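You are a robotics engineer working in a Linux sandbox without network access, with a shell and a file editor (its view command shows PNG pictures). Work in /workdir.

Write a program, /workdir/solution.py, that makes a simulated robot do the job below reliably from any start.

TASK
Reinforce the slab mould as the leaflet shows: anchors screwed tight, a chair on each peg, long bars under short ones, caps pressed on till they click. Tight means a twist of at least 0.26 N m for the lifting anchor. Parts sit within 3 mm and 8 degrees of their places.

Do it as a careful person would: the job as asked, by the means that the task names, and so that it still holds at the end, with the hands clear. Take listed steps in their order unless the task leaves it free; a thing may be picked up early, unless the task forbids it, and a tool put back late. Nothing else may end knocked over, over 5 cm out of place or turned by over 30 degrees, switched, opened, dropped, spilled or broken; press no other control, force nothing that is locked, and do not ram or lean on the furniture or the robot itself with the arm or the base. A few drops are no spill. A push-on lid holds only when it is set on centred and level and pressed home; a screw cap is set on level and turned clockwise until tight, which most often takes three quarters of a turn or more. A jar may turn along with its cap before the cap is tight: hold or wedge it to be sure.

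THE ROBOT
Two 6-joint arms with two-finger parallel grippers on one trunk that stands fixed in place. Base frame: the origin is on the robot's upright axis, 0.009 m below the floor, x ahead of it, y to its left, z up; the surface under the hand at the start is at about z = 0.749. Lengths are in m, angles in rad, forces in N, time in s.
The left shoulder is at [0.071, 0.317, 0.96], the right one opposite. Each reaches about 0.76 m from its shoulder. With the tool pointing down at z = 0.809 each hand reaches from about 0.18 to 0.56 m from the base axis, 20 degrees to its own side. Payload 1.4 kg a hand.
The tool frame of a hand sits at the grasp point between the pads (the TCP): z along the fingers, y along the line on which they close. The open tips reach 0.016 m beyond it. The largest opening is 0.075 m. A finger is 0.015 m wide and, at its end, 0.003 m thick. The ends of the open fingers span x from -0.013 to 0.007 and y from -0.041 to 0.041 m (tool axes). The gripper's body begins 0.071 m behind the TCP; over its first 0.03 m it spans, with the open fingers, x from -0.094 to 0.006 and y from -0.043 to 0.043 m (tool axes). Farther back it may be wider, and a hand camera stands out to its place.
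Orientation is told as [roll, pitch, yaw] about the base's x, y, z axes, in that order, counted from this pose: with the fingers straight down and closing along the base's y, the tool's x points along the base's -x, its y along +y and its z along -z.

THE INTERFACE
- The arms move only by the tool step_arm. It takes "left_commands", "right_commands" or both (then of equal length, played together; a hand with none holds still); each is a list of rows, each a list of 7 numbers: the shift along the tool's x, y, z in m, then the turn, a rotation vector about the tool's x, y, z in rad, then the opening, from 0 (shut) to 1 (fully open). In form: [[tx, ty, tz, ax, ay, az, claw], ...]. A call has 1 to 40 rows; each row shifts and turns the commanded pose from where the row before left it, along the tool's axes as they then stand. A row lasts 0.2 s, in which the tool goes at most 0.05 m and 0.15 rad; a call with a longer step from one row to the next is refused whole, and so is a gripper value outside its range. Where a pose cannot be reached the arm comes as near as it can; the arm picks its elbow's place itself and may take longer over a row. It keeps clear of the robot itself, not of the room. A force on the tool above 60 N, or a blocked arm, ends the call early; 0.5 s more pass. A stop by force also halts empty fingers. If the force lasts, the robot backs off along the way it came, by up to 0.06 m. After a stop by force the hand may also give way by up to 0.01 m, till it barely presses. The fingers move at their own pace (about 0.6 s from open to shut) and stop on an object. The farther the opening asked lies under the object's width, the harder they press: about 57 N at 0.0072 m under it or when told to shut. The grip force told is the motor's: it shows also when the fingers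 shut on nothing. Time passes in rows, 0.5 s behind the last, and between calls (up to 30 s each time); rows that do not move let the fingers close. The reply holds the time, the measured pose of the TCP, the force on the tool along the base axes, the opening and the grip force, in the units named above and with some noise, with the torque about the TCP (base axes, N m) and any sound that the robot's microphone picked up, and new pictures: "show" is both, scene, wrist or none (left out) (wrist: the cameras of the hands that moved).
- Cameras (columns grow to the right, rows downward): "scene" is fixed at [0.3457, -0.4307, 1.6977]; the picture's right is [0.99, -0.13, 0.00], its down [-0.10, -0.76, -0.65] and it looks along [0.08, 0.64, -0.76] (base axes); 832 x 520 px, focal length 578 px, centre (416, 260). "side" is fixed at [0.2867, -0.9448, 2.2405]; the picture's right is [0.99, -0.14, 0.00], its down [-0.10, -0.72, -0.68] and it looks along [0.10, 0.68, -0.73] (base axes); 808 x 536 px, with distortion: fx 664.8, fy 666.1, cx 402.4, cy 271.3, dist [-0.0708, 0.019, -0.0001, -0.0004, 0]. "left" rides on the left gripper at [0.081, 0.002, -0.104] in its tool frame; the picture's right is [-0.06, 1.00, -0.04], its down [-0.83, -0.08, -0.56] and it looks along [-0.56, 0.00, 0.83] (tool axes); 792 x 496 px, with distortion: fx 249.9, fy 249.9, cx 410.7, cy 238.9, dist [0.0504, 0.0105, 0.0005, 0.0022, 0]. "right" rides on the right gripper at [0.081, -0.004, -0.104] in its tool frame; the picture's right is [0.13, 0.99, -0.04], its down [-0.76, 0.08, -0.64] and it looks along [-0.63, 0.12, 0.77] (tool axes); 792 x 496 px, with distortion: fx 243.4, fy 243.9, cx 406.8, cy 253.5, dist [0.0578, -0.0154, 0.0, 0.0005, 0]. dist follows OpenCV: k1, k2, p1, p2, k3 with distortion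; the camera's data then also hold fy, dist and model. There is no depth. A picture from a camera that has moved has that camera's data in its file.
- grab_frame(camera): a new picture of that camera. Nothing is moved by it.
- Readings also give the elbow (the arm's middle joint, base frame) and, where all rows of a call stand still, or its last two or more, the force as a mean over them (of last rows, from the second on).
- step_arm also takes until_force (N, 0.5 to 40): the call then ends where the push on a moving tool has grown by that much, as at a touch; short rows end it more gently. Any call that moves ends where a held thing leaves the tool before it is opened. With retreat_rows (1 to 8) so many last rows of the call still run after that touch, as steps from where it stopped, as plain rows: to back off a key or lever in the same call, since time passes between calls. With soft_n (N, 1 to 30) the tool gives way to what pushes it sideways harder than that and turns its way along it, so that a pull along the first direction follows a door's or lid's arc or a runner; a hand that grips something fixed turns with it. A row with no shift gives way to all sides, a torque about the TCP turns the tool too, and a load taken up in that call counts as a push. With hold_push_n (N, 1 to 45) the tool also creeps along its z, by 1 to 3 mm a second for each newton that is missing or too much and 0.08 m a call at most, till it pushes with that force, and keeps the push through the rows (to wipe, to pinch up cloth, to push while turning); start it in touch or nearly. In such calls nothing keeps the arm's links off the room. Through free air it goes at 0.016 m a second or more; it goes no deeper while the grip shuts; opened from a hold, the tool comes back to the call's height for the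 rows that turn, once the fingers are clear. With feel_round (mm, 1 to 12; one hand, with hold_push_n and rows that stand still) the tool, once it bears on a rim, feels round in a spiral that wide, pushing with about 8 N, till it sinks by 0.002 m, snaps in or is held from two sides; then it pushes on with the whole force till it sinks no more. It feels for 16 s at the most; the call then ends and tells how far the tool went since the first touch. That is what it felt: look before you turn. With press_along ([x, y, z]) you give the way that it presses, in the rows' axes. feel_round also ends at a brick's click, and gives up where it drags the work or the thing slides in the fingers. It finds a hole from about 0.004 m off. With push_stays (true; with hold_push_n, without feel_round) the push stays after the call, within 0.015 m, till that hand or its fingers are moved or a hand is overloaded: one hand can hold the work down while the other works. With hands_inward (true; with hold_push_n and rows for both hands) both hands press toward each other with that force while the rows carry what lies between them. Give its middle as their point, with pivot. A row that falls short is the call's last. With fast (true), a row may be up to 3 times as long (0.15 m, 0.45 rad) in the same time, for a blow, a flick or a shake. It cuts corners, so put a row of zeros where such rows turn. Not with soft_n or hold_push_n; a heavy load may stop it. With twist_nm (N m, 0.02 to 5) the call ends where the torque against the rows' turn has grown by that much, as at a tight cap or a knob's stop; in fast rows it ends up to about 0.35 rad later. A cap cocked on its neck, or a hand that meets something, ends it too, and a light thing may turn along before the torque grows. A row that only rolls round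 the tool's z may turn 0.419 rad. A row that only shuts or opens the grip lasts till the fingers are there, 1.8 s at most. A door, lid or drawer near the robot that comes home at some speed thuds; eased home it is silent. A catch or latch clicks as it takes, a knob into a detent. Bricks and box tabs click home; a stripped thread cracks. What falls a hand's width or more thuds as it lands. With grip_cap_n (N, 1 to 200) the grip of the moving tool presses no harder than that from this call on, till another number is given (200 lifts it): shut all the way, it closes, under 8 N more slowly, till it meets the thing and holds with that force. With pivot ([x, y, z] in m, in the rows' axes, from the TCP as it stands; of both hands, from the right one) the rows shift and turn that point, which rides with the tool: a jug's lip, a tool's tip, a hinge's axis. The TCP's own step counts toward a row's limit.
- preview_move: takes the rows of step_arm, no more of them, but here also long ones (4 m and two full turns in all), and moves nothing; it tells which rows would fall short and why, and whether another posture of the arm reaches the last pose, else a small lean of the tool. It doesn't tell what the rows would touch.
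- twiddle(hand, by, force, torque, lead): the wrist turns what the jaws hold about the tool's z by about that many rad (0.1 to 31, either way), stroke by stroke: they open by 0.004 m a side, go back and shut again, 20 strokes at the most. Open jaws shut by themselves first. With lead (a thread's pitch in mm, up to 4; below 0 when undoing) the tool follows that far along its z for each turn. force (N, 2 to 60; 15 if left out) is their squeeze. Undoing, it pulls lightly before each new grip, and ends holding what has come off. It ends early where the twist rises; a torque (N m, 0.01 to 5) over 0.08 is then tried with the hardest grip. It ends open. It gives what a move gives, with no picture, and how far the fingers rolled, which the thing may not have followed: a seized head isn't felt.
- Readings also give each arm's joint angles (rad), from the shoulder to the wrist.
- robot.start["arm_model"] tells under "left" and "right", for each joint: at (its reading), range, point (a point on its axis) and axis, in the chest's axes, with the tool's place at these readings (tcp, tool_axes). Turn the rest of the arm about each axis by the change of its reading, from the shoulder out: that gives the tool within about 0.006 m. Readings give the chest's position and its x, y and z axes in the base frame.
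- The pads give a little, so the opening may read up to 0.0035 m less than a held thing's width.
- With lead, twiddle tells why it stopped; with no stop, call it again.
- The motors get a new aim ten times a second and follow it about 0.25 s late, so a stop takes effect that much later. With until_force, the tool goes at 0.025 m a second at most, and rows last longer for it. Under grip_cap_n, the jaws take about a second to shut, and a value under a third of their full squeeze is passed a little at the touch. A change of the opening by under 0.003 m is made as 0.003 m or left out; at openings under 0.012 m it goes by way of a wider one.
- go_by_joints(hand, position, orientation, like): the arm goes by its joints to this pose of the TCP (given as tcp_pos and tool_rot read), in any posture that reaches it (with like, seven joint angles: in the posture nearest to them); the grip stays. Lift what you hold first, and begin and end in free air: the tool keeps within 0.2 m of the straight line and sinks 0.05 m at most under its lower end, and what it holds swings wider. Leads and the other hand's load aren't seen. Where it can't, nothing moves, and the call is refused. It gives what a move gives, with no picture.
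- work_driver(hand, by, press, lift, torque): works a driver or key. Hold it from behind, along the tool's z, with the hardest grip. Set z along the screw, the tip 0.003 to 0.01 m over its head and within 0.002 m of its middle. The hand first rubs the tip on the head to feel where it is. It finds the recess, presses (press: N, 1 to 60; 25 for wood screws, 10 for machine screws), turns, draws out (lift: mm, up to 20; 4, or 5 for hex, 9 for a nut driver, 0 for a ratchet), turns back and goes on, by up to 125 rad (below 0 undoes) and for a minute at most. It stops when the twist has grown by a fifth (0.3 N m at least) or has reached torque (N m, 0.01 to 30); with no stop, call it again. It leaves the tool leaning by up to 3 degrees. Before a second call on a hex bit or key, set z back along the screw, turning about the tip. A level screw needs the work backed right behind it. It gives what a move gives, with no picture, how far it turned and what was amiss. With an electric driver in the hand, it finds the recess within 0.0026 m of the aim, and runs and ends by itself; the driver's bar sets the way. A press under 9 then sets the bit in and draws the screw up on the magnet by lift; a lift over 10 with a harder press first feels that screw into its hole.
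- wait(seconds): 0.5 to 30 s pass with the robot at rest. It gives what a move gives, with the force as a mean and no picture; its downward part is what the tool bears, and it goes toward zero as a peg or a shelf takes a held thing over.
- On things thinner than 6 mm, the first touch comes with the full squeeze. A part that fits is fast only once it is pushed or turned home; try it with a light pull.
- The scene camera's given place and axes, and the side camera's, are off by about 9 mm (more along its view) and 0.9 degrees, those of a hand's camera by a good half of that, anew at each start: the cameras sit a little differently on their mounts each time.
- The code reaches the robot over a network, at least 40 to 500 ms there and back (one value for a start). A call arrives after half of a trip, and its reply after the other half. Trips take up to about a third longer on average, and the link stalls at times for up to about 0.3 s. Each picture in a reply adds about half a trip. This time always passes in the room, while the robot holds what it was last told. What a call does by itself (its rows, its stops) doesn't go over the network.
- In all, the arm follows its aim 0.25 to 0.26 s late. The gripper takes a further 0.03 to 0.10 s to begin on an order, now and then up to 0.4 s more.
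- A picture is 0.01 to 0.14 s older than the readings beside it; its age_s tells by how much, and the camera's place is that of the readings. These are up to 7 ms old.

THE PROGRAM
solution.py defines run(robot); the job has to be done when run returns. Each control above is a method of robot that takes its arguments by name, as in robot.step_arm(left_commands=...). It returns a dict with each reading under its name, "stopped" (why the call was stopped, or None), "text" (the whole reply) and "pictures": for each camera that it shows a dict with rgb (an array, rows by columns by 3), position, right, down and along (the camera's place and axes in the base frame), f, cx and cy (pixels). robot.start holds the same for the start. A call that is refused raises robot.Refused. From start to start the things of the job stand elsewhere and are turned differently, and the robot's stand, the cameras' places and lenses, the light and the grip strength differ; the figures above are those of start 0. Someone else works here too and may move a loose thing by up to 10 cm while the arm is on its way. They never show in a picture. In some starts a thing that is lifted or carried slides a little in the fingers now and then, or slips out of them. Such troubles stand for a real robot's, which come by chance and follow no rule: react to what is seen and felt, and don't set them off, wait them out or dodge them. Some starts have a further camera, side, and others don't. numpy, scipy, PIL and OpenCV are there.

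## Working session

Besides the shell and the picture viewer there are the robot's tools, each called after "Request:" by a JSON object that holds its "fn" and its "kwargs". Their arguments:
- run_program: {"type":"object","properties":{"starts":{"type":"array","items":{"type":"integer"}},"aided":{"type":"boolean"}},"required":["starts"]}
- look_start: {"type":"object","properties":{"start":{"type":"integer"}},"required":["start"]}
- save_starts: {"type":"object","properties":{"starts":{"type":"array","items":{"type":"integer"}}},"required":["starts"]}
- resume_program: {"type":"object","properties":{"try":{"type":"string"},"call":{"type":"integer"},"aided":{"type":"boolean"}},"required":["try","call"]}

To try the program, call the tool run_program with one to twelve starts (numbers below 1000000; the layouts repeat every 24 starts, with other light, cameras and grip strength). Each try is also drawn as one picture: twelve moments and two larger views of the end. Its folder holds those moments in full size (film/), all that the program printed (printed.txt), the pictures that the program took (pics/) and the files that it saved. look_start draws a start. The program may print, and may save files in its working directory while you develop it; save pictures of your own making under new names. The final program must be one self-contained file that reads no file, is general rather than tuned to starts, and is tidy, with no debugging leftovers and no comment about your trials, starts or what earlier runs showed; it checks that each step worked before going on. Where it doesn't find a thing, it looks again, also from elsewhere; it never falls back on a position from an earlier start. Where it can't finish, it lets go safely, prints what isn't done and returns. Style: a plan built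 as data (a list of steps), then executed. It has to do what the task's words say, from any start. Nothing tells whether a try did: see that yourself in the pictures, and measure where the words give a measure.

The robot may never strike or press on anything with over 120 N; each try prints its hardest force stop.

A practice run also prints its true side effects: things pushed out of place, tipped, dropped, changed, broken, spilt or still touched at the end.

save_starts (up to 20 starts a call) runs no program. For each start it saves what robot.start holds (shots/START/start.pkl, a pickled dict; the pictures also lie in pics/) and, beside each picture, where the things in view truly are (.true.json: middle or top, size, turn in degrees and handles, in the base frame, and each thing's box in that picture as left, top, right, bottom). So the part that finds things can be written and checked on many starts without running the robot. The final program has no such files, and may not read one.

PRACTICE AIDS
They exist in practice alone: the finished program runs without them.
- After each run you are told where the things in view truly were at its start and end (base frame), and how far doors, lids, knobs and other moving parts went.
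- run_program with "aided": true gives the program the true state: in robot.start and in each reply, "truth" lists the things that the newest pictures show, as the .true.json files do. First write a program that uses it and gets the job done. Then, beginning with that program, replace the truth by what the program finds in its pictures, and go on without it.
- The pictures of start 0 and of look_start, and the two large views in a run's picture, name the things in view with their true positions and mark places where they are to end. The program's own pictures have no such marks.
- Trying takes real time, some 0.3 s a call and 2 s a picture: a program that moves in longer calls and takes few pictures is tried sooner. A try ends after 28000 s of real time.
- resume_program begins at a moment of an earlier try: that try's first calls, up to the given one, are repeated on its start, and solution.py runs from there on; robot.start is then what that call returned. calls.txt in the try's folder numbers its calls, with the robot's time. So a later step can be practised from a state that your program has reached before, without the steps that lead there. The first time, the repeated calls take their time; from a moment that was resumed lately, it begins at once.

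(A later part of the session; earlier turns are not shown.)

Request:
{"fn": "run_program", "kwargs": {"starts": [408,409,410,412,413,414,415]}}

```text
start 408: the program ran to its end; ended at 2567 s after 1148 calls; force stops 0; side effects: none; picture: runs/053_start408/film.png
truly, at the start (base frame, m): bar chair middle [0.649, 0.188, 0.774], turned -175.0 degrees; bar chair middle [0.657, 0.005, 0.774], turned -113.0 degrees; bar chair middle [0.48, -0.017, 0.774], turned 43.0 degrees; bar chair middle [0.766, 0.164, 0.774], turned -152.0 degrees; bar chair middle [0.386, 0.129, 0.774], turned 141.0 degrees; bar chair middle [0.361, 0.053, 0.774], turned -99.0 degrees; short ribbed bar middle [0.307, 0.817, 0.771], turned -76.0 degrees; short ribbed bar middle [0.319, 0.773, 0.771], turned -76.0 degrees; short ribbed bar middle [0.33, 0.716, 0.771], turned -76.0 degrees; long ribbed bar middle [0.339, 0.692, 0.771], turned -76.0 degrees; long ribbed bar middle [0.35, 0.648, 0.771], turned -76.0 degrees; chair cap middle [0.382, -0.013, 0.757], turned 131.0 degrees; chair cap middle [0.583, -0.024, 0.757], turned 158.0 degrees; chair cap middle [0.627, 0.293, 0.757], turned 77.0 degrees; chair cap middle [0.532, 0.212, 0.757], turned -65.0 degrees; chair cap middle [0.278, 0.187, 0.757], turned -119.0 degrees
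truly, at the end (base frame, m): bar chair middle [0.349, 0.396, 0.796], turned -166.0 degrees; bar chair middle [0.378, 0.282, 0.796], turned -77.0 degrees; bar chair middle [0.443, 0.543, 0.796], turned 106.0 degrees; bar chair middle [0.319, 0.511, 0.796], turned 13.0 degrees; bar chair middle [0.505, 0.315, 0.799], turned -167.0 degrees; bar chair middle [0.473, 0.429, 0.797], turned 16.0 degrees; short ribbed bar middle [0.416, 0.414, 0.809], turned -76.0 degrees; short ribbed bar middle [0.456, 0.307, 0.823], turned -83.0 degrees; short ribbed bar middle [0.382, 0.528, 0.808], turned -76.0 degrees; long ribbed bar middle [0.349, 0.395, 0.798], turned -166.0 degrees; long ribbed bar middle [0.474, 0.431, 0.799], turned -165.0 degrees; chair cap middle [0.509, 0.317, 0.826], turned 32.0 degrees; chair cap middle [0.378, 0.282, 0.823], turned -91.0 degrees; chair cap middle [0.319, 0.511, 0.823], turned 180.0 degrees; chair cap middle [0.349, 0.396, 0.823], turned -33.0 degrees; chair cap middle [0.443, 0.543, 0.823], turned 152.0 degrees

start 409: the program ran to its end; ended at 2880 s after 1070 calls; force stops 0; side effects: none; picture: runs/053_start409/film.png
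truly, at the start (base frame, m): bar chair middle [0.542, 0.02, 0.768], turned -26.0 degrees; bar chair middle [0.469, -0.065, 0.768], turned 179.0 degrees; bar chair middle [0.359, -0.091, 0.768], turned 178.0 degrees; bar chair middle [0.298, -0.002, 0.768], turned -59.0 degrees; bar chair middle [0.311, -0.154, 0.768], turned -140.0 degrees; bar chair middle [0.405, -0.136, 0.768], turned 137.0 degrees; short ribbed bar middle [0.438, 0.663, 0.765], turned -96.0 degrees; short ribbed bar middle [0.433, 0.622, 0.765], turned -96.0 degrees; short ribbed bar middle [0.428, 0.579, 0.765], turned -96.0 degrees; long ribbed bar middle [0.424, 0.54, 0.765], turned -96.0 degrees; long ribbed bar middle [0.419, 0.499, 0.765], turned -96.0 degrees; chair cap middle [0.424, 0.031, 0.752], turned -174.0 degrees; chair cap middle [0.64, -0.018, 0.752], turned 58.0 degrees; chair cap middle [0.409, -0.249, 0.752], turned 166.0 degrees; chair cap middle [0.185, 0.175, 0.752], turned 12.0 degrees; chair cap middle [0.206, -0.081, 0.752], turned 152.0 degrees
truly, at the end (base frame, m): bar chair middle [0.343, 0.372, 0.79], turned -8.0 degrees; bar chair middle [0.33, 0.259, 0.79], turned 170.0 degrees; bar chair middle [0.466, 0.359, 0.789], turned -98.0 degrees; bar chair middle [0.418, 0.121, 0.793], turned 164.0 degrees; bar chair middle [0.454, 0.232, 0.807], turned -16.0 degrees; bar chair middle [0.316, 0.146, 0.789], turned 169.0 degrees; short ribbed bar middle [0.374, 0.249, 0.808], turned -100.0 degrees; short ribbed bar middle [0.366, 0.133, 0.8], turned -105.0 degrees; short ribbed bar middle [0.39, 0.367, 0.798], turned -81.0 degrees; long ribbed bar middle [0.469, 0.277, 0.816], turned -22.0 degrees; long ribbed bar middle [0.33, 0.259, 0.791], turned -7.0 degrees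; chair cap middle [0.45, 0.232, 0.833], turned -38.0 degrees; chair cap middle [0.316, 0.146, 0.815], turned 114.0 degrees; chair cap middle [0.413, 0.12, 0.819], turned 142.0 degrees; chair cap middle [0.343, 0.372, 0.816], turned -133.0 degrees; chair cap middle [0.466, 0.359, 0.815], turned -176.0 degrees

start 410: the program ran to its end; ended at 3368 s after 1324 calls; force stops 0; side effects: slab cap1 is still touched; picture: runs/053_start410/film.png
truly, at the start (base frame, m): bar chair middle [0.633, 0.108, 0.772], turned 163.0 degrees; bar chair middle [0.318, -0.2, 0.772], turned -141.0 degrees; bar chair middle [0.513, -0.246, 0.772], turned 169.0 degrees; bar chair middle [0.699, -0.168, 0.772], turned 131.0 degrees; bar chair middle [0.448, -0.379, 0.772], turned -96.0 degrees; bar chair middle [0.429, -0.26, 0.772], turned -116.0 degrees; short ribbed bar middle [0.415, 0.489, 0.754], turned -93.0 degrees; short ribbed bar middle [0.424, 0.416, 0.769], turned -85.0 degrees; short ribbed bar middle [0.428, 0.379, 0.769], turned -85.0 degrees; long ribbed bar middle [0.424, 0.34, 0.769], turned -84.0 degrees; long ribbed bar middle [0.405, 0.25, 0.754], turned -84.0 degrees; chair cap middle [0.676, -0.286, 0.757], turned 71.0 degrees; chair cap middle [0.341, -0.305, 0.757], turned -48.0 degrees; chair cap middle [0.743, -0.36, 0.757], turned -123.0 degrees; chair cap middle [0.672, -0.113, 0.757], turned -155.0 degrees; chair cap middle [0.425, -0.202, 0.757], turned 16.0 degrees
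truly, at the end (base frame, m): bar chair middle [0.393, 0.148, 0.791], turned -175.0 degrees; bar chair middle [0.516, 0.054, 0.791], turned -85.0 degrees; bar chair middle [0.506, 0.158, 0.791], turned -85.0 degrees; bar chair middle [0.412, -0.059, 0.791], turned 95.0 degrees; bar chair middle [0.525, -0.048, 0.791], turned -85.0 degrees; bar chair middle [0.403, 0.044, 0.791], turned -83.0 degrees; short ribbed bar middle [0.45, 0.154, 0.802], turned -85.0 degrees; short ribbed bar middle [0.469, -0.053, 0.802], turned -85.0 degrees; short ribbed bar middle [0.46, 0.049, 0.802], turned -85.0 degrees; long ribbed bar middle [0.515, 0.054, 0.793], turned 5.0 degrees; long ribbed bar middle [0.403, 0.043, 0.793], turned 5.0 degrees; chair cap middle [0.676, -0.286, 0.757], turned 71.0 degrees; chair cap middle [0.504, 0.16, 0.824], turned 176.0 degrees; chair cap middle [0.743, -0.36, 0.757], turned -123.0 degrees; chair cap middle [0.516, 0.054, 0.815], turned -100.0 degrees; chair cap middle [0.525, -0.048, 0.815], turned -64.0 degrees
budget

start 412: the program ran to its end; ended at 2789 s after 518 calls; force stops 0; side effects: none; picture: runs/053_start412/film.png
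truly, at the start (base frame, m): bar chair middle [0.615, -0.159, 0.772], turned -174.0 degrees; bar chair middle [0.433, -0.207, 0.772], turned 152.0 degrees; bar chair middle [0.446, -0.061, 0.772], turned -37.0 degrees; bar chair middle [0.693, 0.002, 0.772], turned -147.0 degrees; bar chair middle [0.346, 0.094, 0.772], turned -175.0 degrees; bar chair middle [0.427, -0.12, 0.772], turned 109.0 degrees; short ribbed bar middle [0.401, 0.664, 0.77], turned -78.0 degrees; short ribbed bar middle [0.41, 0.623, 0.77], turned -78.0 degrees; short ribbed bar middle [0.418, 0.586, 0.77], turned -78.0 degrees; long ribbed bar middle [0.427, 0.547, 0.77], turned -78.0 degrees; long ribbed bar middle [0.435, 0.508, 0.77], turned -78.0 degrees; chair cap middle [0.608, 0.019, 0.757], turned 40.0 degrees; chair cap middle [0.629, -0.064, 0.757], turned -26.0 degrees; chair cap middle [0.753, -0.034, 0.757], turned -20.0 degrees; chair cap middle [0.531, -0.163, 0.757], turned -140.0 degrees; chair cap middle [0.747, 0.066, 0.757], turned 154.0 degrees
truly, at the end (base frame, m): bar chair middle [0.615, -0.159, 0.772], turned -174.0 degrees; bar chair middle [0.433, -0.207, 0.772], turned 152.0 degrees; bar chair middle [0.446, -0.061, 0.772], turned -37.0 degrees; bar chair middle [0.693, 0.002, 0.772], turned -147.0 degrees; bar chair middle [0.346, 0.094, 0.772], turned -175.0 degrees; bar chair middle [0.427, -0.12, 0.772], turned 109.0 degrees; short ribbed bar middle [0.401, 0.664, 0.77], turned -78.0 degrees; short ribbed bar middle [0.411, 0.624, 0.77], turned -77.0 degrees; short ribbed bar middle [0.418, 0.586, 0.77], turned -78.0 degrees; long ribbed bar middle [0.427, 0.547, 0.77], turned -78.0 degrees; long ribbed bar middle [0.435, 0.508, 0.77], turned -78.0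 degrees; chair cap middle [0.608, 0.019, 0.757], turned 40.0 degrees; chair cap middle [0.629, -0.064, 0.757], turned -26.0 degrees; chair cap middle [0.71, -0.109, 0.757], turned -23.0 degrees; chair cap middle [0.531, -0.163, 0.757], turned -140.0 degrees; chair cap middle [0.747, 0.066, 0.757], turned 154.0 degrees
budget

start 413: the program ran to its end; ended at 3364 s after 1342 calls; force stops 0; side effects: none; picture: runs/053_start413/film.png
truly, at the start (base frame, m): bar chair middle [0.581, 0.042, 0.762], turned 20.0 degrees; bar chair middle [0.628, -0.013, 0.762], turned 41.0 degrees; bar chair middle [0.45, -0.507, 0.762], turned 90.0 degrees; bar chair middle [0.249, -0.306, 0.762], turned 108.0 degrees; bar chair middle [0.606, -0.281, 0.762], turned 0.0 degrees; bar chair middle [0.274, -0.382, 0.762], turned 56.0 degrees; short ribbed bar middle [0.368, 0.406, 0.759], turned -85.0 degrees; short ribbed bar middle [0.371, 0.364, 0.759], turned -85.0 degrees; short ribbed bar middle [0.375, 0.323, 0.759], turned -85.0 degrees; long ribbed bar middle [0.378, 0.282, 0.759], turned -85.0 degrees; long ribbed bar middle [0.381, 0.24, 0.759], turned -85.0 degrees; chair cap middle [0.662, -0.41, 0.746], turned -95.0 degrees; chair cap middle [0.414, -0.231, 0.746], turned 122.0 degrees; chair cap middle [0.394, -0.37, 0.746], turned -102.0 degrees; chair cap middle [0.619, -0.161, 0.746], turned 163.0 degrees; chair cap middle [0.438, -0.333, 0.746], turned 77.0 degrees
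truly, at the end (base frame, m): bar chair middle [0.308, -0.126, 0.784], turned -102.0 degrees; bar chair middle [0.397, 0.09, 0.784], turned -41.0 degrees; bar chair middle [0.421, 0.009, 0.784], turned -163.0 degrees; bar chair middle [0.327, -0.022, 0.79], turned 83.0 degrees; bar chair middle [0.316, -0.046, 0.84], turned -98.0 degrees; bar chair middle [0.454, -0.112, 0.79], turned -113.0 degrees; short ribbed bar middle [0.458, -0.111, 0.801], turned -26.0 degrees; short ribbed bar middle [0.374, -0.103, 0.785], turned 17.0 degrees; short ribbed bar middle [0.325, 0.034, 0.799], turned -17.0 degrees; long ribbed bar middle [0.395, -0.085, 0.81], turned 86.0 degrees; long ribbed bar middle [0.325, -0.028, 0.791], turned 169.0 degrees; chair cap middle [0.366, -0.147, 0.768], turned 48.0 degrees; chair cap middle [0.486, 0.023, 0.768], turned -16.0 degrees; chair cap middle [0.38, -0.037, 0.768], turned -137.0 degrees; chair cap middle [0.619, -0.161, 0.746], turned 163.0 degrees; chair cap middle [0.301, -0.056, 0.822], turned -143.0 degrees
budget

start 414: the program ran to its end; ended at 2379 s after 545 calls; force stops 0; side effects: none; picture: runs/053_start414/film.png
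truly, at the start (base frame, m): bar chair middle [0.359, -0.312, 0.757], turned 60.0 degrees; bar chair middle [0.615, -0.14, 0.757], turned 66.0 degrees; bar chair middle [0.425, -0.363, 0.757], turned 71.0 degrees; bar chair middle [0.692, -0.142, 0.757], turned -22.0 degrees; bar chair middle [0.38, -0.205, 0.757], turned 130.0 degrees; bar chair middle [0.542, -0.258, 0.757], turned 10.0 degrees; short ribbed bar middle [0.484, 0.566, 0.754], turned -95.0 degrees; short ribbed bar middle [0.481, 0.528, 0.754], turned -95.0 degrees; short ribbed bar middle [0.478, 0.489, 0.754], turned -95.0 degrees; long ribbed bar middle [0.474, 0.45, 0.754], turned -95.0 degrees; long ribbed bar middle [0.471, 0.41, 0.754], turned -95.0 degrees; chair cap middle [0.495, -0.09, 0.742], turned 93.0 degrees; chair cap middle [0.311, -0.034, 0.742], turned 176.0 degrees; chair cap middle [0.434, -0.115, 0.742], turned 11.0 degrees; chair cap middle [0.364, -0.077, 0.742], turned -125.0 degrees; chair cap middle [0.272, 0.272, 0.742], turned 133.0 degrees
truly, at the end (base frame, m): bar chair middle [0.359, -0.312, 0.757], turned 60.0 degrees; bar chair middle [0.615, -0.14, 0.757], turned 66.0 degrees; bar chair middle [0.425, -0.363, 0.757], turned 71.0 degrees; bar chair middle [0.692, -0.142, 0.757], turned -22.0 degrees; bar chair middle [0.38, -0.205, 0.757], turned 130.0 degrees; bar chair middle [0.521, -0.197, 0.757], turned 10.0 degrees; short ribbed bar middle [0.484, 0.566, 0.754], turned -95.0 degrees; short ribbed bar middle [0.481, 0.528, 0.754], turned -95.0 degrees; short ribbed bar middle [0.478, 0.489, 0.754], turned -95.0 degrees; long ribbed bar middle [0.474, 0.45, 0.754], turned -95.0 degrees; long ribbed bar middle [0.471, 0.41, 0.754], turned -95.0 degrees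; chair cap middle [0.495, -0.09, 0.742], turned 93.0 degrees; chair cap middle [0.311, -0.034, 0.742], turned 176.0 degrees; chair cap middle [0.434, -0.115, 0.742], turned 11.0 degrees; chair cap middle [0.364, -0.077, 0.742], turned -125.0 degrees; chair cap middle [0.272, 0.272, 0.742], turned 133.0 degrees
budget

start 415: the program ran to its end; ended at 2371 s after 1119 calls; force stops 0; side effects: none; picture: runs/053_start415/film.png
truly, at the start (base frame, m): bar chair middle [0.632, 0.206, 0.767], turned 58.0 degrees; bar chair middle [0.631, -0.019, 0.767], turned -98.0 degrees; bar chair middle [0.274, 0.339, 0.767], turned 23.0 degrees; bar chair middle [0.443, -0.128, 0.767], turned -8.0 degrees; bar chair middle [0.628, 0.121, 0.767], turned 113.0 degrees; bar chair middle [0.263, 0.061, 0.767], turned -8.0 degrees; short ribbed bar middle [0.384, 0.78, 0.765], turned -84.0 degrees; short ribbed bar middle [0.388, 0.741, 0.765], turned -84.0 degrees; short ribbed bar middle [0.393, 0.7, 0.765], turned -84.0 degrees; long ribbed bar middle [0.397, 0.662, 0.765], turned -84.0 degrees; long ribbed bar middle [0.402, 0.623, 0.765], turned -84.0 degrees; chair cap middle [0.562, 0.179, 0.752], turned -97.0 degrees; chair cap middle [0.45, 0.058, 0.752], turned 165.0 degrees; chair cap middle [0.326, 0.009, 0.752], turned 112.0 degrees; chair cap middle [0.383, 0.124, 0.752], turned 28.0 degrees; chair cap middle [0.287, 0.148, 0.752], turned -179.0 degrees
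truly, at the end (base frame, m): bar chair middle [0.37, 0.366, 0.788], turned -173.0 degrees; bar chair middle [0.382, 0.257, 0.788], turned -84.0 degrees; bar chair middle [0.358, 0.474, 0.788], turned -174.0 degrees; bar chair middle [0.501, 0.271, 0.788], turned 7.0 degrees; bar chair middle [0.477, 0.487, 0.788], turned -172.0 degrees; bar chair middle [0.489, 0.379, 0.788], turned 6.0 degrees; short ribbed bar middle [0.43, 0.373, 0.799], turned -84.0 degrees; short ribbed bar middle [0.441, 0.264, 0.799], turned -84.0 degrees; short ribbed bar middle [0.418, 0.481, 0.799], turned -83.0 degrees; long ribbed bar middle [0.369, 0.367, 0.789], turned -174.0 degrees; long ribbed bar middle [0.49, 0.38, 0.789], turned 6.0 degrees; chair cap middle [0.358, 0.474, 0.813], turned -5.0 degrees; chair cap middle [0.489, 0.379, 0.813], turned 153.0 degrees; chair cap middle [0.501, 0.271, 0.813], turned 169.0 degrees; chair cap middle [0.477, 0.487, 0.813], turned 156.0 degrees; chair cap middle [0.37, 0.366, 0.813], turned -83.0 degrees
```

```bash
cd /workdir && ls && ls runs | tail -12 && for s in 412 414; do echo == $s; grep -E "DROP|TROUBLE|ODD|PUSH|ASIDE|CRASH|SHOVE|AWAY| STEP |held thing" runs/053_start$s/notes.txt | cut -c1-220 | head -40; done
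```

```text
__pycache__
build.sh
cal
dev
final_047.py
final_050.py
last.sh
n.sh
n2.sh
old
pics
runs
shots
solution.py
src
start0
v
052_start407
052_start408
052_start409
052_start412
052_start414
053_start408
053_start409
053_start410
053_start412
053_start413
053_start414
053_start415
== 412
0 DROPS [np.int64(8), np.int64(12), np.int64(17)]
56 STEP 0 anchor at 0, -55 mm cpu 91.66
88 TEXT step_arm stopped in row 7 (left hand): the held thing left the tool; the commanded pose is now the measured one
90 TROUBLE the anchor is not where it was 
217 STEP 1 anchor at 0, 55 mm cpu 113.71
217 ASIDE 3.99 right [0.754 -0.035 0.755] [0.4 1.5 0.4 0.0 0.2 -1.0] [-0.049 -0.076 -0]
239 ODD inf left [0.87 -0.01 0.762] [-0.2 nan nan nan -1.0 -0.7] [0 0 0]
247 TROUBLE no way was found to get at the anchor 
247 ODD inf left [0.871 -0.01 0.762] [-0.4 nan nan nan 0.1 1.2] [0 0 0]
255 TROUBLE no way was found to get at the anchor 
255 ODD inf left [0.869 -0.01 0.762] [-0.3 nan nan nan -0.6 2.7] [0 0 0]
262 TROUBLE no way was found to get at the anchor 
262 ODD inf left [0.87 -0.01 0.762] [-0.3 nan nan nan -0.1 3.0] [0 0 0]
271 TROUBLE no way was found to get at the anchor 
271 ODD inf left [0.87 -0.009 0.762] [-0.2 nan nan nan -0.6 -2.2] [0 0 0]
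279 TROUBLE no way was found to get at the anchor 
279 ODD inf left [0.87 -0.01 0.762] [-0.5 nan nan nan 0.7 -1.7] [0 0 0]
287 TROUBLE no way was found to get at the anchor 
287 ODD inf left [0.869 -0.01 0.762] [-0.2 nan nan nan -0.8 0.7] [0 0 0]
294 TROUBLE no way was found to get at the anchor 
294 ODD inf left [0.87 -0.01 0.761] [-0.4 nan nan nan 0.1 -0.4] [0 0 0]
302 TROUBLE no way was found to get at the anchor 
302 ODD inf left [0.87 -0.011 0.76] [-0.2 nan nan nan -0.9 -0.0] [0 0 0]
311 TROUBLE no way was found to get at the anchor 
311 ODD inf left [0.87 -0.01 0.762] [-0.5 nan nan nan 0.8 -2.8] [0 0 0]
320 TROUBLE no way was found to get at the anchor 
320 ODD inf left [0.871 -0.01 0.762] [-0.5 nan nan nan 1.0 -3.0] [0 0 0]
329 TROUBLE no way was found to get at the anchor 
329 ODD inf left [0.87 -0.01 0.761] [-0.4 nan nan nan 0.0 0.5] [0 0 0]
337 TROUBLE no way was found to get at the anchor 
337 ODD inf left [0.87 -0.01 0.761] [-0.3 nan nan nan -0.3 2.2] [0 0 0]
345 TROUBLE no way was found to get at the anchor 
345 ODD inf left [0.869 -0.009 0.761] [-0.2 nan nan nan -0.4 -2.5] [0 0 0]
353 TROUBLE no way was found to get at the anchor 
353 ODD inf left [0.871 -0.01 0.762] [-0.4 nan nan nan 0.1 0.1] [0 0 0]
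362 TROUBLE no way was found to get at the anchor 
362 ODD inf left [0.871 -0.01 0.761] [-0.4 nan nan nan 0.0 3.0] [0 0 0]
369 TROUBLE no way was found to get at the anchor 
369 ODD inf left [0.869 -0.01 0.762] [-0.3 nan nan nan -0.4 3.0] [0 0 0]
378 TROUBLE no way was found to get at the anchor 
== 414
0 DROPS [np.int64(8), np.int64(10), np.int64(17)]
54 STEP 0 anchor at 0, -55 mm cpu 93.12
69 TEXT step_arm stopped in row 31 (right hand): the held thing left the tool; the commanded pose is now the measured one
71 TROUBLE the anchor is not where it was 
136 TROUBLE the anchor is held so that it can't be put there 
136 AWAY 0.79 [0.099 0.991 0.091 0.282 -0.254 0.751]
148 TROUBLE the anchor has moved 
244 STEP 1 anchor at 0, 55 mm cpu 156.59
334 TROUBLE the anchor is not where it was 
348 TROUBLE the anchor is not where it was 
435 TROUBLE the anchor is not where it was 
```

```bash
cd /workdir && cat build.sh && wc -l src/* && cat dev/x_drop.py && cat n2.sh
```

```text
#!/bin/bash
# build.sh [final] | [resume RUN CALL [UNTIL]] | [until N] | [extra files]
cd /workdir; cat src/s[0-9]*.py > dev/sol.py
if [ "$1" = final ]; then grep -v "# DEBUG" dev/sol.py > solution.py
else cat dev/sol.py src/z_debug.py > solution.py
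  if [ "$1" = resume ]; then printf "_G.update(resume='/workdir/runs/%s/state_%04d.pkl', until=%s)\n" $2 $3 ${4:-99} >> solution.py
  elif [ "$1" = until ]; then echo "_G['until']=$2" >> solution.py
  elif [ -n "$1" ]; then cat $@ >> solution.py; fi
fi
printf "\ndef note(*a): pass\ndef show(*a): pass\n" >> dev/sol.py; python3 -m py_compile solution.py
   118 src/s1_geometry.py
   206 src/s2_arms.py
   147 src/s3_view.py
   206 src/s4_calibration.py
   211 src/s5_things.py
   279 src/s6_finding.py
   154 src/s7_moving.py
   362 src/s8a_planning.py
   444 src/s8b_hands.py
   315 src/s9_job.py
    55 src/z_debug.py
  2497 total


# stress test: let parts fall on the way down to their places
class _End(BaseException): pass
_go, _do3, _run3, _call = Mover.go, Worker.do, run, _Spy.__getattr__
def _go2(self, arm, goal, look=False):
    k = PLAN.index(self.to_do[0]) if hasattr(self, 'done') and self.to_do else -1
    if not (arm.held and k in _G['drops'] and norm((arm.pose_at(goal) @ arm.hold - self.goal_of(PLAN[k]))[:2, 3]) < 0.025): return _go(self, arm, goal, look)
    _G['drops'].remove(k); self.park([o for o in self.rig.arms if o is not arm]); self.rig.command(arm, arm.command); arm.drift, arm.bias = np.eye(4), np.zeros(6)
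    path = [arm.command] + self.route(arm, goal); f = max(_G['rng'].uniform(0.4, 1), 1 - 0.04 / norm((arm.pose_at(path[-1]) - arm.pose_at(path[-2]))[:3, 3])); path[-1] = path[-2] + f * (path[-1] - path[-2]); path[-1][0] += _G['rng'].normal(0, 0.02)
    self.follow(arm, path[1:]); note('DROP', arm.held.kind.name, (arm.tool @ arm.hold - self.goal_of(PLAN[k]))[:3, 3] * 1e3)
    arm.opening = arm.gap + 0.012; self.rig.play({arm: [arm.command]}, rest=3); arm.opening = 0; self.follow(arm, [arm.command], rest=3)
    return self.follow(arm, [goal], look=look)
Mover.go = _go2
def _do4(self, step):
    _G['began'] = _G['n']; return _do3(self, step)
Worker.do = _do4
def _call2(s, name):
    if _G['n'] - _G.get('began', 0) > 300 or _G['n'] > 1500: raise _End()
    return _call(s, name)
_Spy.__getattr__ = _call2
def run(robot):
    rng = _G['rng'] = np.random.default_rng(int(robot.start['pictures']['left']['rgb'].sum())); pick = lambda a, b, n: list(rng.choice(np.arange(a, b), n, replace=False))
    _G['drops'] = pick(8, 10, 1) + pick(10, 13, 1) + pick(13, 19, 1); note('DROPS', _G['drops'])
    try: _run3(robot)
    except _End: print('budget')
#!/bin/bash
# n2.sh RUN FROM TO [extra exclude regex]
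awk -v a=$2 -v b=$3 '($1>=a && $1<=b)' runs/$1/notes.txt | grep -vE "register|^[0-9]+ end |twist${4:+|$4}" | cut -c1-${W:-125}
```

```bash
cd /workdir && cat src/s1_geometry.py src/s2_arms.py src/s3_view.py
```

```text
"""Reinforce the slab mould: anchors, chairs, long bars, short bars, caps.

The hand cameras survey the bench and calibrate the arms. The job is then laid out as a list
of steps. Each step plans its grasps and regrasps, seats one part and checks the result.
Lengths are in metres, angles in radians, and poses are 4 x 4 matrices.
"""
import itertools
from dataclasses import dataclass, field, replace
from functools import cached_property

import cv2
import numpy as np
from numpy.linalg import inv, norm
from scipy.linalg import block_diag
from scipy.spatial.transform import Rotation

PI = np.pi
MM = 0.001
UP = np.array([0.0, 0.0, 1.0])


class Trouble(Exception):
    """An action did not have the effect that it should have had."""


class Lost(Trouble):
    """A part is not where it was thought to be."""

    def __init__(self, part):
        super().__init__(f"the {part.kind.name} is not where it was")
        self.part = part


# A fit or a choice that is left with nothing to go by counts as a mishap too.
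MISHAPS = (Trouble, ValueError, IndexError)


# ---------------------------------------------------------------------------- geometry

def turn(axis, angle):
    """Rotations about coordinate axis 0, 1 or 2."""
    out = np.tile(np.eye(4), np.shape(angle) + (1, 1))
    i, j = (axis + 1) % 3, (axis + 2) % 3
    out[..., i, i] = out[..., j, j] = np.cos(angle)
    out[..., j, i] = np.sin(angle)
    out[..., i, j] = -out[..., j, i]
    return out


def shift(x=0.0, y=0.0, z=0.0):
    """Translations."""
    offset = np.stack(np.broadcast_arrays(x, y, z), -1)
    out = np.tile(np.eye(4), offset.shape[:-1] + (1, 1))
    out[..., :3, 3] = offset
    return out


def frame(position, axes):
    out = shift(*position)
    out[:3, :3] = axes
    return out


def nudged(pose, step):
    """The pose shifted by step[:3] and turned about its own origin by step[3:]."""
    spin = cv2.Rodrigues(np.array(step[3:], float))[0]
    return frame(pose[:3, 3] + step[:3], spin @ pose[:3, :3])


def difference(poses, targets):
    """The steps that nudge poses onto targets."""
    spins = Rotation.from_matrix(targets[..., :3, :3] @ np.swapaxes(poses[..., :3, :3], -1, -2))
    return np.concatenate([(targets - poses)[..., :3, 3], spins.as_rotvec()], -1)


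def apply(pose, points):
    """Points moved by one pose, or a list of points moved by each of several poses."""
    if pose.ndim == 2:
        return np.asarray(points) @ pose[:3, :3].T + pose[:3, 3]
    return points @ np.swapaxes(pose[..., :3, :3], -1, -2) + pose[..., None, :3, 3]


def unit(vectors):
    return vectors / np.maximum(norm(vectors, axis=-1, keepdims=True), 1e-12)


def heading(vector):
    return np.arctan2(vector[..., 1], vector[..., 0])


def grid(*axes):
    """All combinations of the values given, one to a row."""
    return np.stack(np.meshgrid(*axes, indexing="ij"), -1).reshape(-1, len(axes))


def slopes(function, x):
    """Jacobian of a function by forward differences."""
    beside = np.stack([function(x + step) for step in 1e-5 * np.eye(len(x))], -1)
    return (beside - function(x)[..., None]) / 1e-5


def fit_plane(points, tolerance, accept):
    """Point, normal and members of the best-filled plane whose normal is acceptable."""
    if len(points) < 12:
        return None
    a, b, c = points[np.random.default_rng(0).integers(len(points), size=(3, 600))]
    normals = unit(np.cross(b - a, c - a))
    members = np.abs(points @ normals.T - (a * normals).sum(1)) < tolerance
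    members = members[:, np.argmax(members.sum(0) * accept(normals))]
    for _ in range(5):
        if members.sum() < 12:
            return None
        centre = points[members].mean(0)
        normal = np.linalg.svd(points[members] - centre, full_matrices=False)[2][2]
        members = np.abs((points - centre) @ normal) < tolerance
    return centre, normal * np.sign(normal[2]), members


# ---------------------------------------------------------------------------- arms

SHOULDERS = {"left": shift(0.06, 0.3, 0.96), "right": shift(0.06, -0.3, 0.96)}
SHOULDER_OUT, UPPER_ARM, FOREARM, WRIST_LINK = 0.02, 0.264, 0.25224, 0.074
STRAIGHT = 0.24017
WRIST_TO_TCP = np.array([0.044, 0.0, 0.1664])
WRIST_TO_WEIGHT = 0.066
JOINT_LOW = np.array([-2.0, -1.536, 0.29, -1.536, -1.536, -2.059])
JOINT_HIGH = np.array([2.0, 2.059, 3.054, 1.536, 1.536, 2.059])
STIFFNESS = np.array([80.0, 80.0, 80.0, 10.0, 10.0, 10.0])
BACKLASH = np.array([2.5, 0.7, 0.3, 0.3, 1.0, 0.9]) * 1e-3
FRICTION = np.array([4.5, 12.5, 7.5, 7.5, 5.0, 5.5]) * 1e-3
BIAS_LIMIT = np.array([10, 25, 20, 40, 35, 25]) * 1e-3
SAG = np.array([0.0, 0.017, 0.02, 0.085, 0.135, 0.0])
GREATEST_SKEW, SKEW_DAMPING = 0.145, 0.008
FULL_GAP = 0.075


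def forward(joints):
    """Tool poses in the shoulder's frame."""
    q = np.moveaxis(np.asarray(joints, float), -1, 0)
    return (turn(2, q[0]) @ shift(SHOULDER_OUT) @ turn(1, q[1]) @ shift(z=UPPER_ARM)
            @ turn(1, q[2] - STRAIGHT) @ shift(z=FOREARM) @ turn(1, q[3] + STRAIGHT - PI / 2) @ shift(WRIST_LINK)
            @ turn(2, q[4]) @ turn(0, q[5]) @ turn(1, PI / 2) @ shift(*WRIST_TO_TCP))


def polar(poses):
    """Tool poses in the shoulder's frame as swing, slope of the arm, cosine of its bend, pitch, sway and roll."""
    axes = poses[..., :3, :3]
    wrist = poses[..., :3, 3] - axes @ WRIST_TO_TCP
    swing = heading(wrist)
    m = turn(2, -swing)[..., :3, :3] @ axes @ turn(1, -PI / 2)[:3, :3]
    pitch = np.arctan2(-m[..., 2, 0], m[..., 0, 0])
    out = norm(wrist[..., :2], axis=-1) - SHOULDER_OUT - WRIST_LINK * np.cos(pitch)
    up = wrist[..., 2] + WRIST_LINK * np.sin(pitch)
    cosine = (out ** 2 + up ** 2 - UPPER_ARM ** 2 - FOREARM ** 2) / (2 * UPPER_ARM * FOREARM)
    return np.stack([swing, np.arctan2(out, up), cosine, pitch, np.arcsin(np.clip(m[..., 1, 0], -1, 1)),
                     np.arctan2(-m[..., 1, 2], m[..., 1, 1])], -1)


def unfolded(places, bend):
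    """Joint angles from polar coordinates and the bend of the elbow."""
    swing, slope, _, pitch, sway, roll = np.moveaxis(places, -1, 0)
    lift = slope - np.arctan2(FOREARM * np.sin(bend), UPPER_ARM + FOREARM * np.cos(bend))
    return np.stack([swing, lift, STRAIGHT + bend, pitch - lift - STRAIGHT - bend + PI / 2, sway, roll], -1)


def inverse(poses):
    """Joint angles for tool poses in the shoulder's frame; NaN where out of reach."""
    places = polar(poses)
    return unfolded(places, np.arccos(np.where(np.abs(places[..., 2]) <= 1, places[..., 2], np.nan)))


def levers(joints):
    """The levers on which the hand's weight bends the second to the fifth joint."""
    _, lift, elbow, wrist, sway, _ = np.moveaxis(joints, -1, 0)
    pitch = lift + elbow + wrist - PI / 2
    hand = (WRIST_LINK + WRIST_TO_WEIGHT * np.cos(sway)) * np.cos(pitch)
    fore = hand + FOREARM * np.sin(lift + elbow - STRAIGHT)
    return np.stack([0 * lift, fore + UPPER_ARM * np.sin(lift), fore, hand,
                     -WRIST_TO_WEIGHT * np.sin(sway) * np.sin(pitch), 0 * lift], -1)


def joint_room(joints):
    """How far the joints stay from their limits; negative where they can't be taken."""
    room = np.minimum(joints - JOINT_LOW, JOINT_HIGH - joints).min(-1)
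    return np.nan_to_num(room, nan=-1.0)


def jacobian(joints, point):
    """How a frame that rides with the tool moves with each joint."""
    poses = forward(joints + np.eye(7, 6) * 1e-5) @ point
    return difference(poses[6], poses[:6]).T * 1e5


def camera_pose(picture):
    axes = np.stack([picture[key] for key in ("right", "down", "along")], 1)
    return frame(picture["position"], Rotation.from_matrix(axes).as_matrix())


class Arm:
    """One arm: its readings, its commanded pose and its calibration."""

    def __init__(self, name, reply):
        self.name = name
        self.base, self.drift = SHOULDERS[name], np.eye(4)
        self.offsets, self.skew, self.sag = np.zeros(6), np.eye(4), SAG
        self.links = self.bracket = None
        self.read(reply)
        self.command = self.motors
        self.opening = self.gap
        self.bias = np.zeros(6)
        self.balance = np.ones(3, np.float32)
        self.held = self.hold = self.lens = None
        self.mount = self.bracket = inv(self.base @ forward(self.motors)) @ camera_pose(reply["pictures"][name])

    def read(self, reply):
        position, orientation, self.force, self.torque, self.gap = (
            np.array(reply[f"{self.name}_{key}"], float)[()]
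            for key in ("tcp_pos", "tool_rot", "wrist_force", "wrist_torque", "finger_gap"))
        axes = Rotation.from_euler("xyz", orientation).as_matrix() * [-1, 1, -1]
        if self.bracket is not None and self.name in (reply.get("pictures") or ()):
            axes = (camera_pose(reply["pictures"][self.name]) @ inv(self.bracket))[:3, :3]
        self.angles = list(reply[f"{self.name}_joint angles"])
        self.motors = self.joints_as_read(frame(position, axes))
        last = self.motors if self.links is None else self.links
        self.links = np.clip(last, self.motors - BACKLASH, self.motors + BACKLASH)

    def joints_as_read(self, pose):
        """The pose is read more finely than the angles, but says little of a straight arm."""
        joints = inverse(inv(SHOULDERS[self.name]) @ pose)
        if joints[2] > 0.33:
            return joints
        _, lift, _, elbow, pitch = self.angles[:5]
        return np.r_[joints[0], lift, elbow, pitch, joints[4:]]

    @property
    def tool(self):
        return self.pose_at(self.links)

    def bent(self, joints):
        """The true joint angles at some readings.

        They differ by offsets, by sag, and by a skew of the whole arm, which a nearly straight elbow follows in part.
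        """
        joints = joints + self.offsets + self.sag * levers(joints + self.offsets)
        tools, bend = forward(joints), joints[..., 2] - STRAIGHT
        places = polar(tools)
        step = polar(self.skew @ tools) - places
        step[..., 2] *= -np.sin(bend) / (np.sin(bend) ** 2 + SKEW_DAMPING)
        step /= np.maximum(np.abs(step).max(-1, keepdims=True) / GREATEST_SKEW, 1)
        return unfolded(places + step, bend + step[..., 2])

    def pose_at(self, joints):
        return self.drift @ self.base @ forward(self.bent(joints))

    def joints_for(self, poses, rounds=7):
        """The readings at which the tool is truly at some poses."""
        wanted = inverse(inv(self.drift @ self.base) @ poses)
        joints, fair = wanted - self.offsets, joint_room(wanted) > -0.25
        for _ in range(rounds):
            joints[fair] += wanted[fair] - self.bent(joints[fair])
            joints[..., 2] = np.maximum(joints[..., 2], JOINT_LOW[2])
        return joints

    def rows_along(self, path, pace):
        """Rows that take the commanded pose through a list of joint angles."""
        rows, claw = [], float(np.clip(self.opening / FULL_GAP, 0, 1))
        for joints in path:
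            probe = forward(np.linspace(self.command, joints, 9))
            steps = np.array([difference(a, b) for a, b in zip(probe, probe[1:])]) * 8
            count = max(norm(steps[:, :3], axis=1).max() / 0.042, norm(steps[:, 3:], axis=1).max() / 0.135)
            poses = forward(np.linspace(self.command, joints, int(count / pace) + 2))
            rows += [[*difference(np.eye(4), step).tolist(), claw] for step in inv(poses[:-1]) @ poses[1:]]
            self.command = np.array(joints, float)
        return rows


class Rig:
    """The link to the robot."""

    def __init__(self, robot):
        self.robot = robot
        self.arms = [Arm(name, robot.start) for name in SHOULDERS]
        self.clicked = False

    @property
    def carrier(self):
        return next((arm for arm in self.arms if arm.held), None)

    def read(self, reply):
        self.clicked |= any(line.startswith("heard") and "snap" in line for line in reply["text"].splitlines())
        for arm in self.arms:
            arm.read(reply)

    def play(self, paths, pace=1.0, rest=0, look=False, **options):
        """Play a joint path for each arm given. Returns why it stopped early, and the views."""
        rows = {arm: arm.rows_along(path, pace) for arm, path in paths.items()}
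        count = max(map(len, rows.values())) + rest + 2 * look
        for own in rows.values():
            own += [[0.0] * 6 + own[-1][6:]] * (count - len(own))
        for first in range(0, count, 40):
            commands = {f"{arm.name}_commands": own[first:first + 40] for arm, own in rows.items()}
            show = "wrist" if look and first + 40 >= count else "none"
            try:
                reply = self.robot.step_arm(**commands, show=show, **options)
                self.read(reply)
            except self.robot.Refused as refusal:
                reply = {"stopped": f"refused, {refusal}"}
            if reply["stopped"] or "commanded pose" in reply["text"] or "out of reach" in reply["text"]:
                for arm in self.arms:
                    self.command(arm, arm.motors)
                return reply["stopped"] or "it fell short", []
        return None, [View(arm, reply["pictures"][arm.name]) for arm in paths if look]

    def command(self, arm, joints):
        """Give an arm its commanded pose anew, since the small errors of the rows add up."""
        arm.command, pose = joints, SHOULDERS[arm.name] @ forward(joints)
        orientation = Rotation.from_matrix(pose[:3, :3] * [-1, 1, -1]).as_euler("xyz")
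        try:
            self.read(self.robot.go_by_joints(hand=arm.name, position=pose[:3, 3].tolist(),
                                              orientation=orientation.tolist(), like=arm.angles))
        except self.robot.Refused:
            pass


# ---------------------------------------------------------------------------- pictures

TRUNK = grid([-0.2, 0.16], [-0.43, 0.43], [0.8, 0.86])
HAND_BODY = grid([-94, 6], [-43, 43], [-101, -71]) * MM
FINGER = np.vstack([grid([-8, 6.7], [0, 3], [16]), grid([-92, 8.6], [0, 25.5], [-59, -71])]) * MM
FINGER_AS_SEEN = [np.vstack([grid([-6, 6.7], [0, 2.6], [16]), grid([-26, 7.4], [0, 6.5], [-10])]) * MM,
                  np.vstack([grid([-26, 7.4], [0, 6.5], [-10]) * MM, FINGER[4:]])]


def both_fingers(points, gap):
    return [(points + [0, gap / 2, 0]) * [1, side, 1] for side in (-1, 1)]


def sample(image, pixels, smooth=True):
    """Values of an image at any array of pixel places; zero outside of it."""
    flat = pixels.reshape(-1, 2).astype(np.float32)
    padded = np.pad(flat, ((0, 512 - len(flat) % 512), (0, 0))).reshape(-1, 512, 2)
    values = cv2.remap(image, padded, None, cv2.INTER_LINEAR if smooth else cv2.INTER_NEAREST)
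    return values.reshape(-1, *image.shape[2:])[:len(flat)].reshape(pixels.shape[:-1] + image.shape[2:])


def blur(image, sigma):
    return cv2.GaussianBlur(np.asarray(image, np.float32), (0, 0), sigma)


def grow(image, radius):
    size = 2 * int(round(radius)) + 1
    return cv2.dilate(image, cv2.getStructuringElement(cv2.MORPH_ELLIPSE, (size, size)))


def tint(colour, a, b):
    """Balance of two colour channels, which light and shade leave much the same."""
    return (colour[..., a] - colour[..., b]) / (colour[..., a] + colour[..., b] + 12)


class View:
    """An undistorted picture from a hand's camera, with the posture in which it was taken."""

    def __init__(self, arm, picture):
        self.arm, self.joints, self.gap = arm, arm.links, arm.gap
        self.focus, self.centre = picture["f"], np.array([picture["cx"], picture["cy"]]) - 0.5
        lens, ideal = (np.array([[self.focus, 0, self.centre[0]], [0, fy, self.centre[1]], [0, 0, 1]])
                       for fy in (picture.get("fy", self.focus), self.focus))
        rgb = np.ascontiguousarray(picture["rgb"], np.uint8)
        maps = cv2.initUndistortRectifyMap(lens, np.array(picture.get("dist", np.zeros(5)), float), None, ideal,
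                                           rgb.shape[1::-1], cv2.CV_32FC1)
        self.rgb = cv2.remap(rgb, *maps, cv2.INTER_CUBIC, borderMode=cv2.BORDER_REPLICATE)
        self.border = 1 - cv2.remap(np.ones(rgb.shape[:2], np.uint8), *maps, cv2.INTER_NEAREST)
        self.place(np.zeros(6))

    def place(self, slack):
        """Set the camera's pose: where the joints put it, nudged by some slack."""
        self.slack = slack
        self.pose = nudged(self.arm.pose_at(self.joints) @ self.arm.mount, slack)
        self.tool = self.pose @ inv(self.arm.mount)
        self.eye = self.pose[:3, 3]
        self.__dict__.pop("clear", None)

    def project(self, points, pose=None):
        local = apply(inv(self.pose if pose is None else pose), points)
        depth = local[..., 2:]
        return np.where(depth > 0.005, local[..., :2] / np.maximum(depth, 0.005), 50) * self.focus + self.centre

    def colour(self, pixels):
        return sample(self.rgb, pixels) * self.arm.balance

    def rim(self, piece):
        """The corners of a convex piece that lie on its outline, in order."""
        depth = (piece - self.eye) @ self.pose[:3, 2] - 0.01
        ahead = depth > 0
        if not ahead.any():
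            return piece[:1]
        share = (depth[ahead, None] / (depth[ahead, None] - depth[~ahead]))[..., None]
        cuts = piece[ahead, None] * (1 - share) + piece[~ahead] * share
        piece = np.vstack([piece[ahead], cuts.reshape(-1, 3)])
        return piece[cv2.convexHull(self.project(piece).astype(np.float32), returnPoints=False).ravel()]

    def cover(self, pieces):
        """Mask of the pixels that some convex pieces fill."""
        mask = np.zeros(self.rgb.shape[:2], np.uint8)
        for piece in pieces:
            cv2.fillConvexPoly(mask, np.round(self.project(self.rim(piece)) * 16).astype(np.int32), 1, shift=4)
        return mask

    @cached_property
    def hand(self):
        """Mask of the pixels that the hand fills or that lie beyond the picture."""
        pieces = [HAND_BODY * [1, 1.25, 1] + [0.004, 0, 0.004], HAND_BODY - [0, 0, 0.03]]
        pieces += [finger for piece in FINGER_AS_SEEN for finger in both_fingers(piece, self.gap)]
        return self.cover([apply(self.tool, piece) for piece in pieces]) | self.border

    @cached_property
    def clear(self):
        """Mask of the pixels that neither the hand nor the trunk hides."""
        return 1 - (grow(self.hand, 3) | grow(self.cover([TRUNK]), 6))

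    def outline(self, pieces, mask):
        """Points along the joint outline of convex pieces, within a mask, with their outward normals."""
        points, normals, rims = [], [], [self.rim(piece) for piece in pieces]
        for rim in rims:
            sides = np.roll(rim, -1, 0) - rim
            ends = np.cumsum(norm(sides, axis=1))
            along = np.arange(0, ends[-1], 1.5 * norm(rim - self.eye, axis=1).mean() / self.focus)
            side = np.searchsorted(ends, along, "right")
            points.append(rim[side] + sides[side] - unit(sides[side]) * (ends[side] - along)[:, None])
            normals.append(unit(self.project(rim + sides) - self.project(rim))[side, ::-1] * [1, -1])
        points, normals = np.vstack(points), np.vstack(normals)
        beside = self.project(points) + np.multiply.outer([-1.5, 1.4, 2.5], normals)
        free = sample(mask, beside, False).all(0) & ~sample(self.cover(rims), beside[1:], False).any(0)
        return points[free], normals[free]

    def corners(self, rays, count):
        """SIFT features of the picture redrawn along the given world rays."""
        pixels = self.project(self.eye + rays)
        image = sample(self.rgb.astype(np.float32) @ np.float32([0.15, 0.3, 0.55]), pixels).astype(np.uint8)
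        mask = 1 - grow(1 - sample(self.clear, pixels, smooth=False), 9)
        points, codes = cv2.SIFT_create(count, contrastThreshold=0.008).detectAndCompute(image, mask)
        if len(points) < 5:
            return np.zeros((5, 3)), np.zeros((5, 128), np.float32)
        found = sample(rays.astype(np.float32), np.array([point.pt for point in points]) - 0.25)
        return unit(found) @ self.pose[:3, :3], np.sqrt(codes / codes.sum(1, keepdims=True))

    @cached_property
    def features(self):
        """Features as seen straight down and as seen all round: camera rays and their codes."""
        v, u = np.mgrid[-500:500, -500:500] / 300
        below = np.stack([u, -v, -np.ones_like(u)], -1)
        v, u = np.mgrid[-100:300, -940:940] / 300
        around = np.stack([np.cos(u), -np.sin(u), -v], -1)
        return [self.corners(below, 2200), self.corners(around, 1200)]


def edge_offsets(profiles, offsets, strength):
    """Where each profile rises most steeply, and by how much it rises there."""
    rise = strength(np.gradient(cv2.GaussianBlur(profiles.astype(np.float32), (25, 1), 2.5), axis=1) * 10)
    peaks = (rise >= np.roll(rise, 1, 1)) & (rise >= np.roll(rise, -1, 1))
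    merit = rise * peaks * (1 - 0.5 * (offsets / offsets[-9]) ** 2)
    best = merit[:, 8:-8].argmax(1) + 8
    return offsets[best], (rise * peaks)[np.arange(len(best)), best]


def across(pixels, normals, span):
    """Offsets and pixel places along each normal, four to a pixel."""
    offsets = np.arange(-4 * round(span) - 8, 4 * round(span) + 9) / 4
    return offsets, pixels[:, None] + normals[:, None] * offsets[:, None]
```

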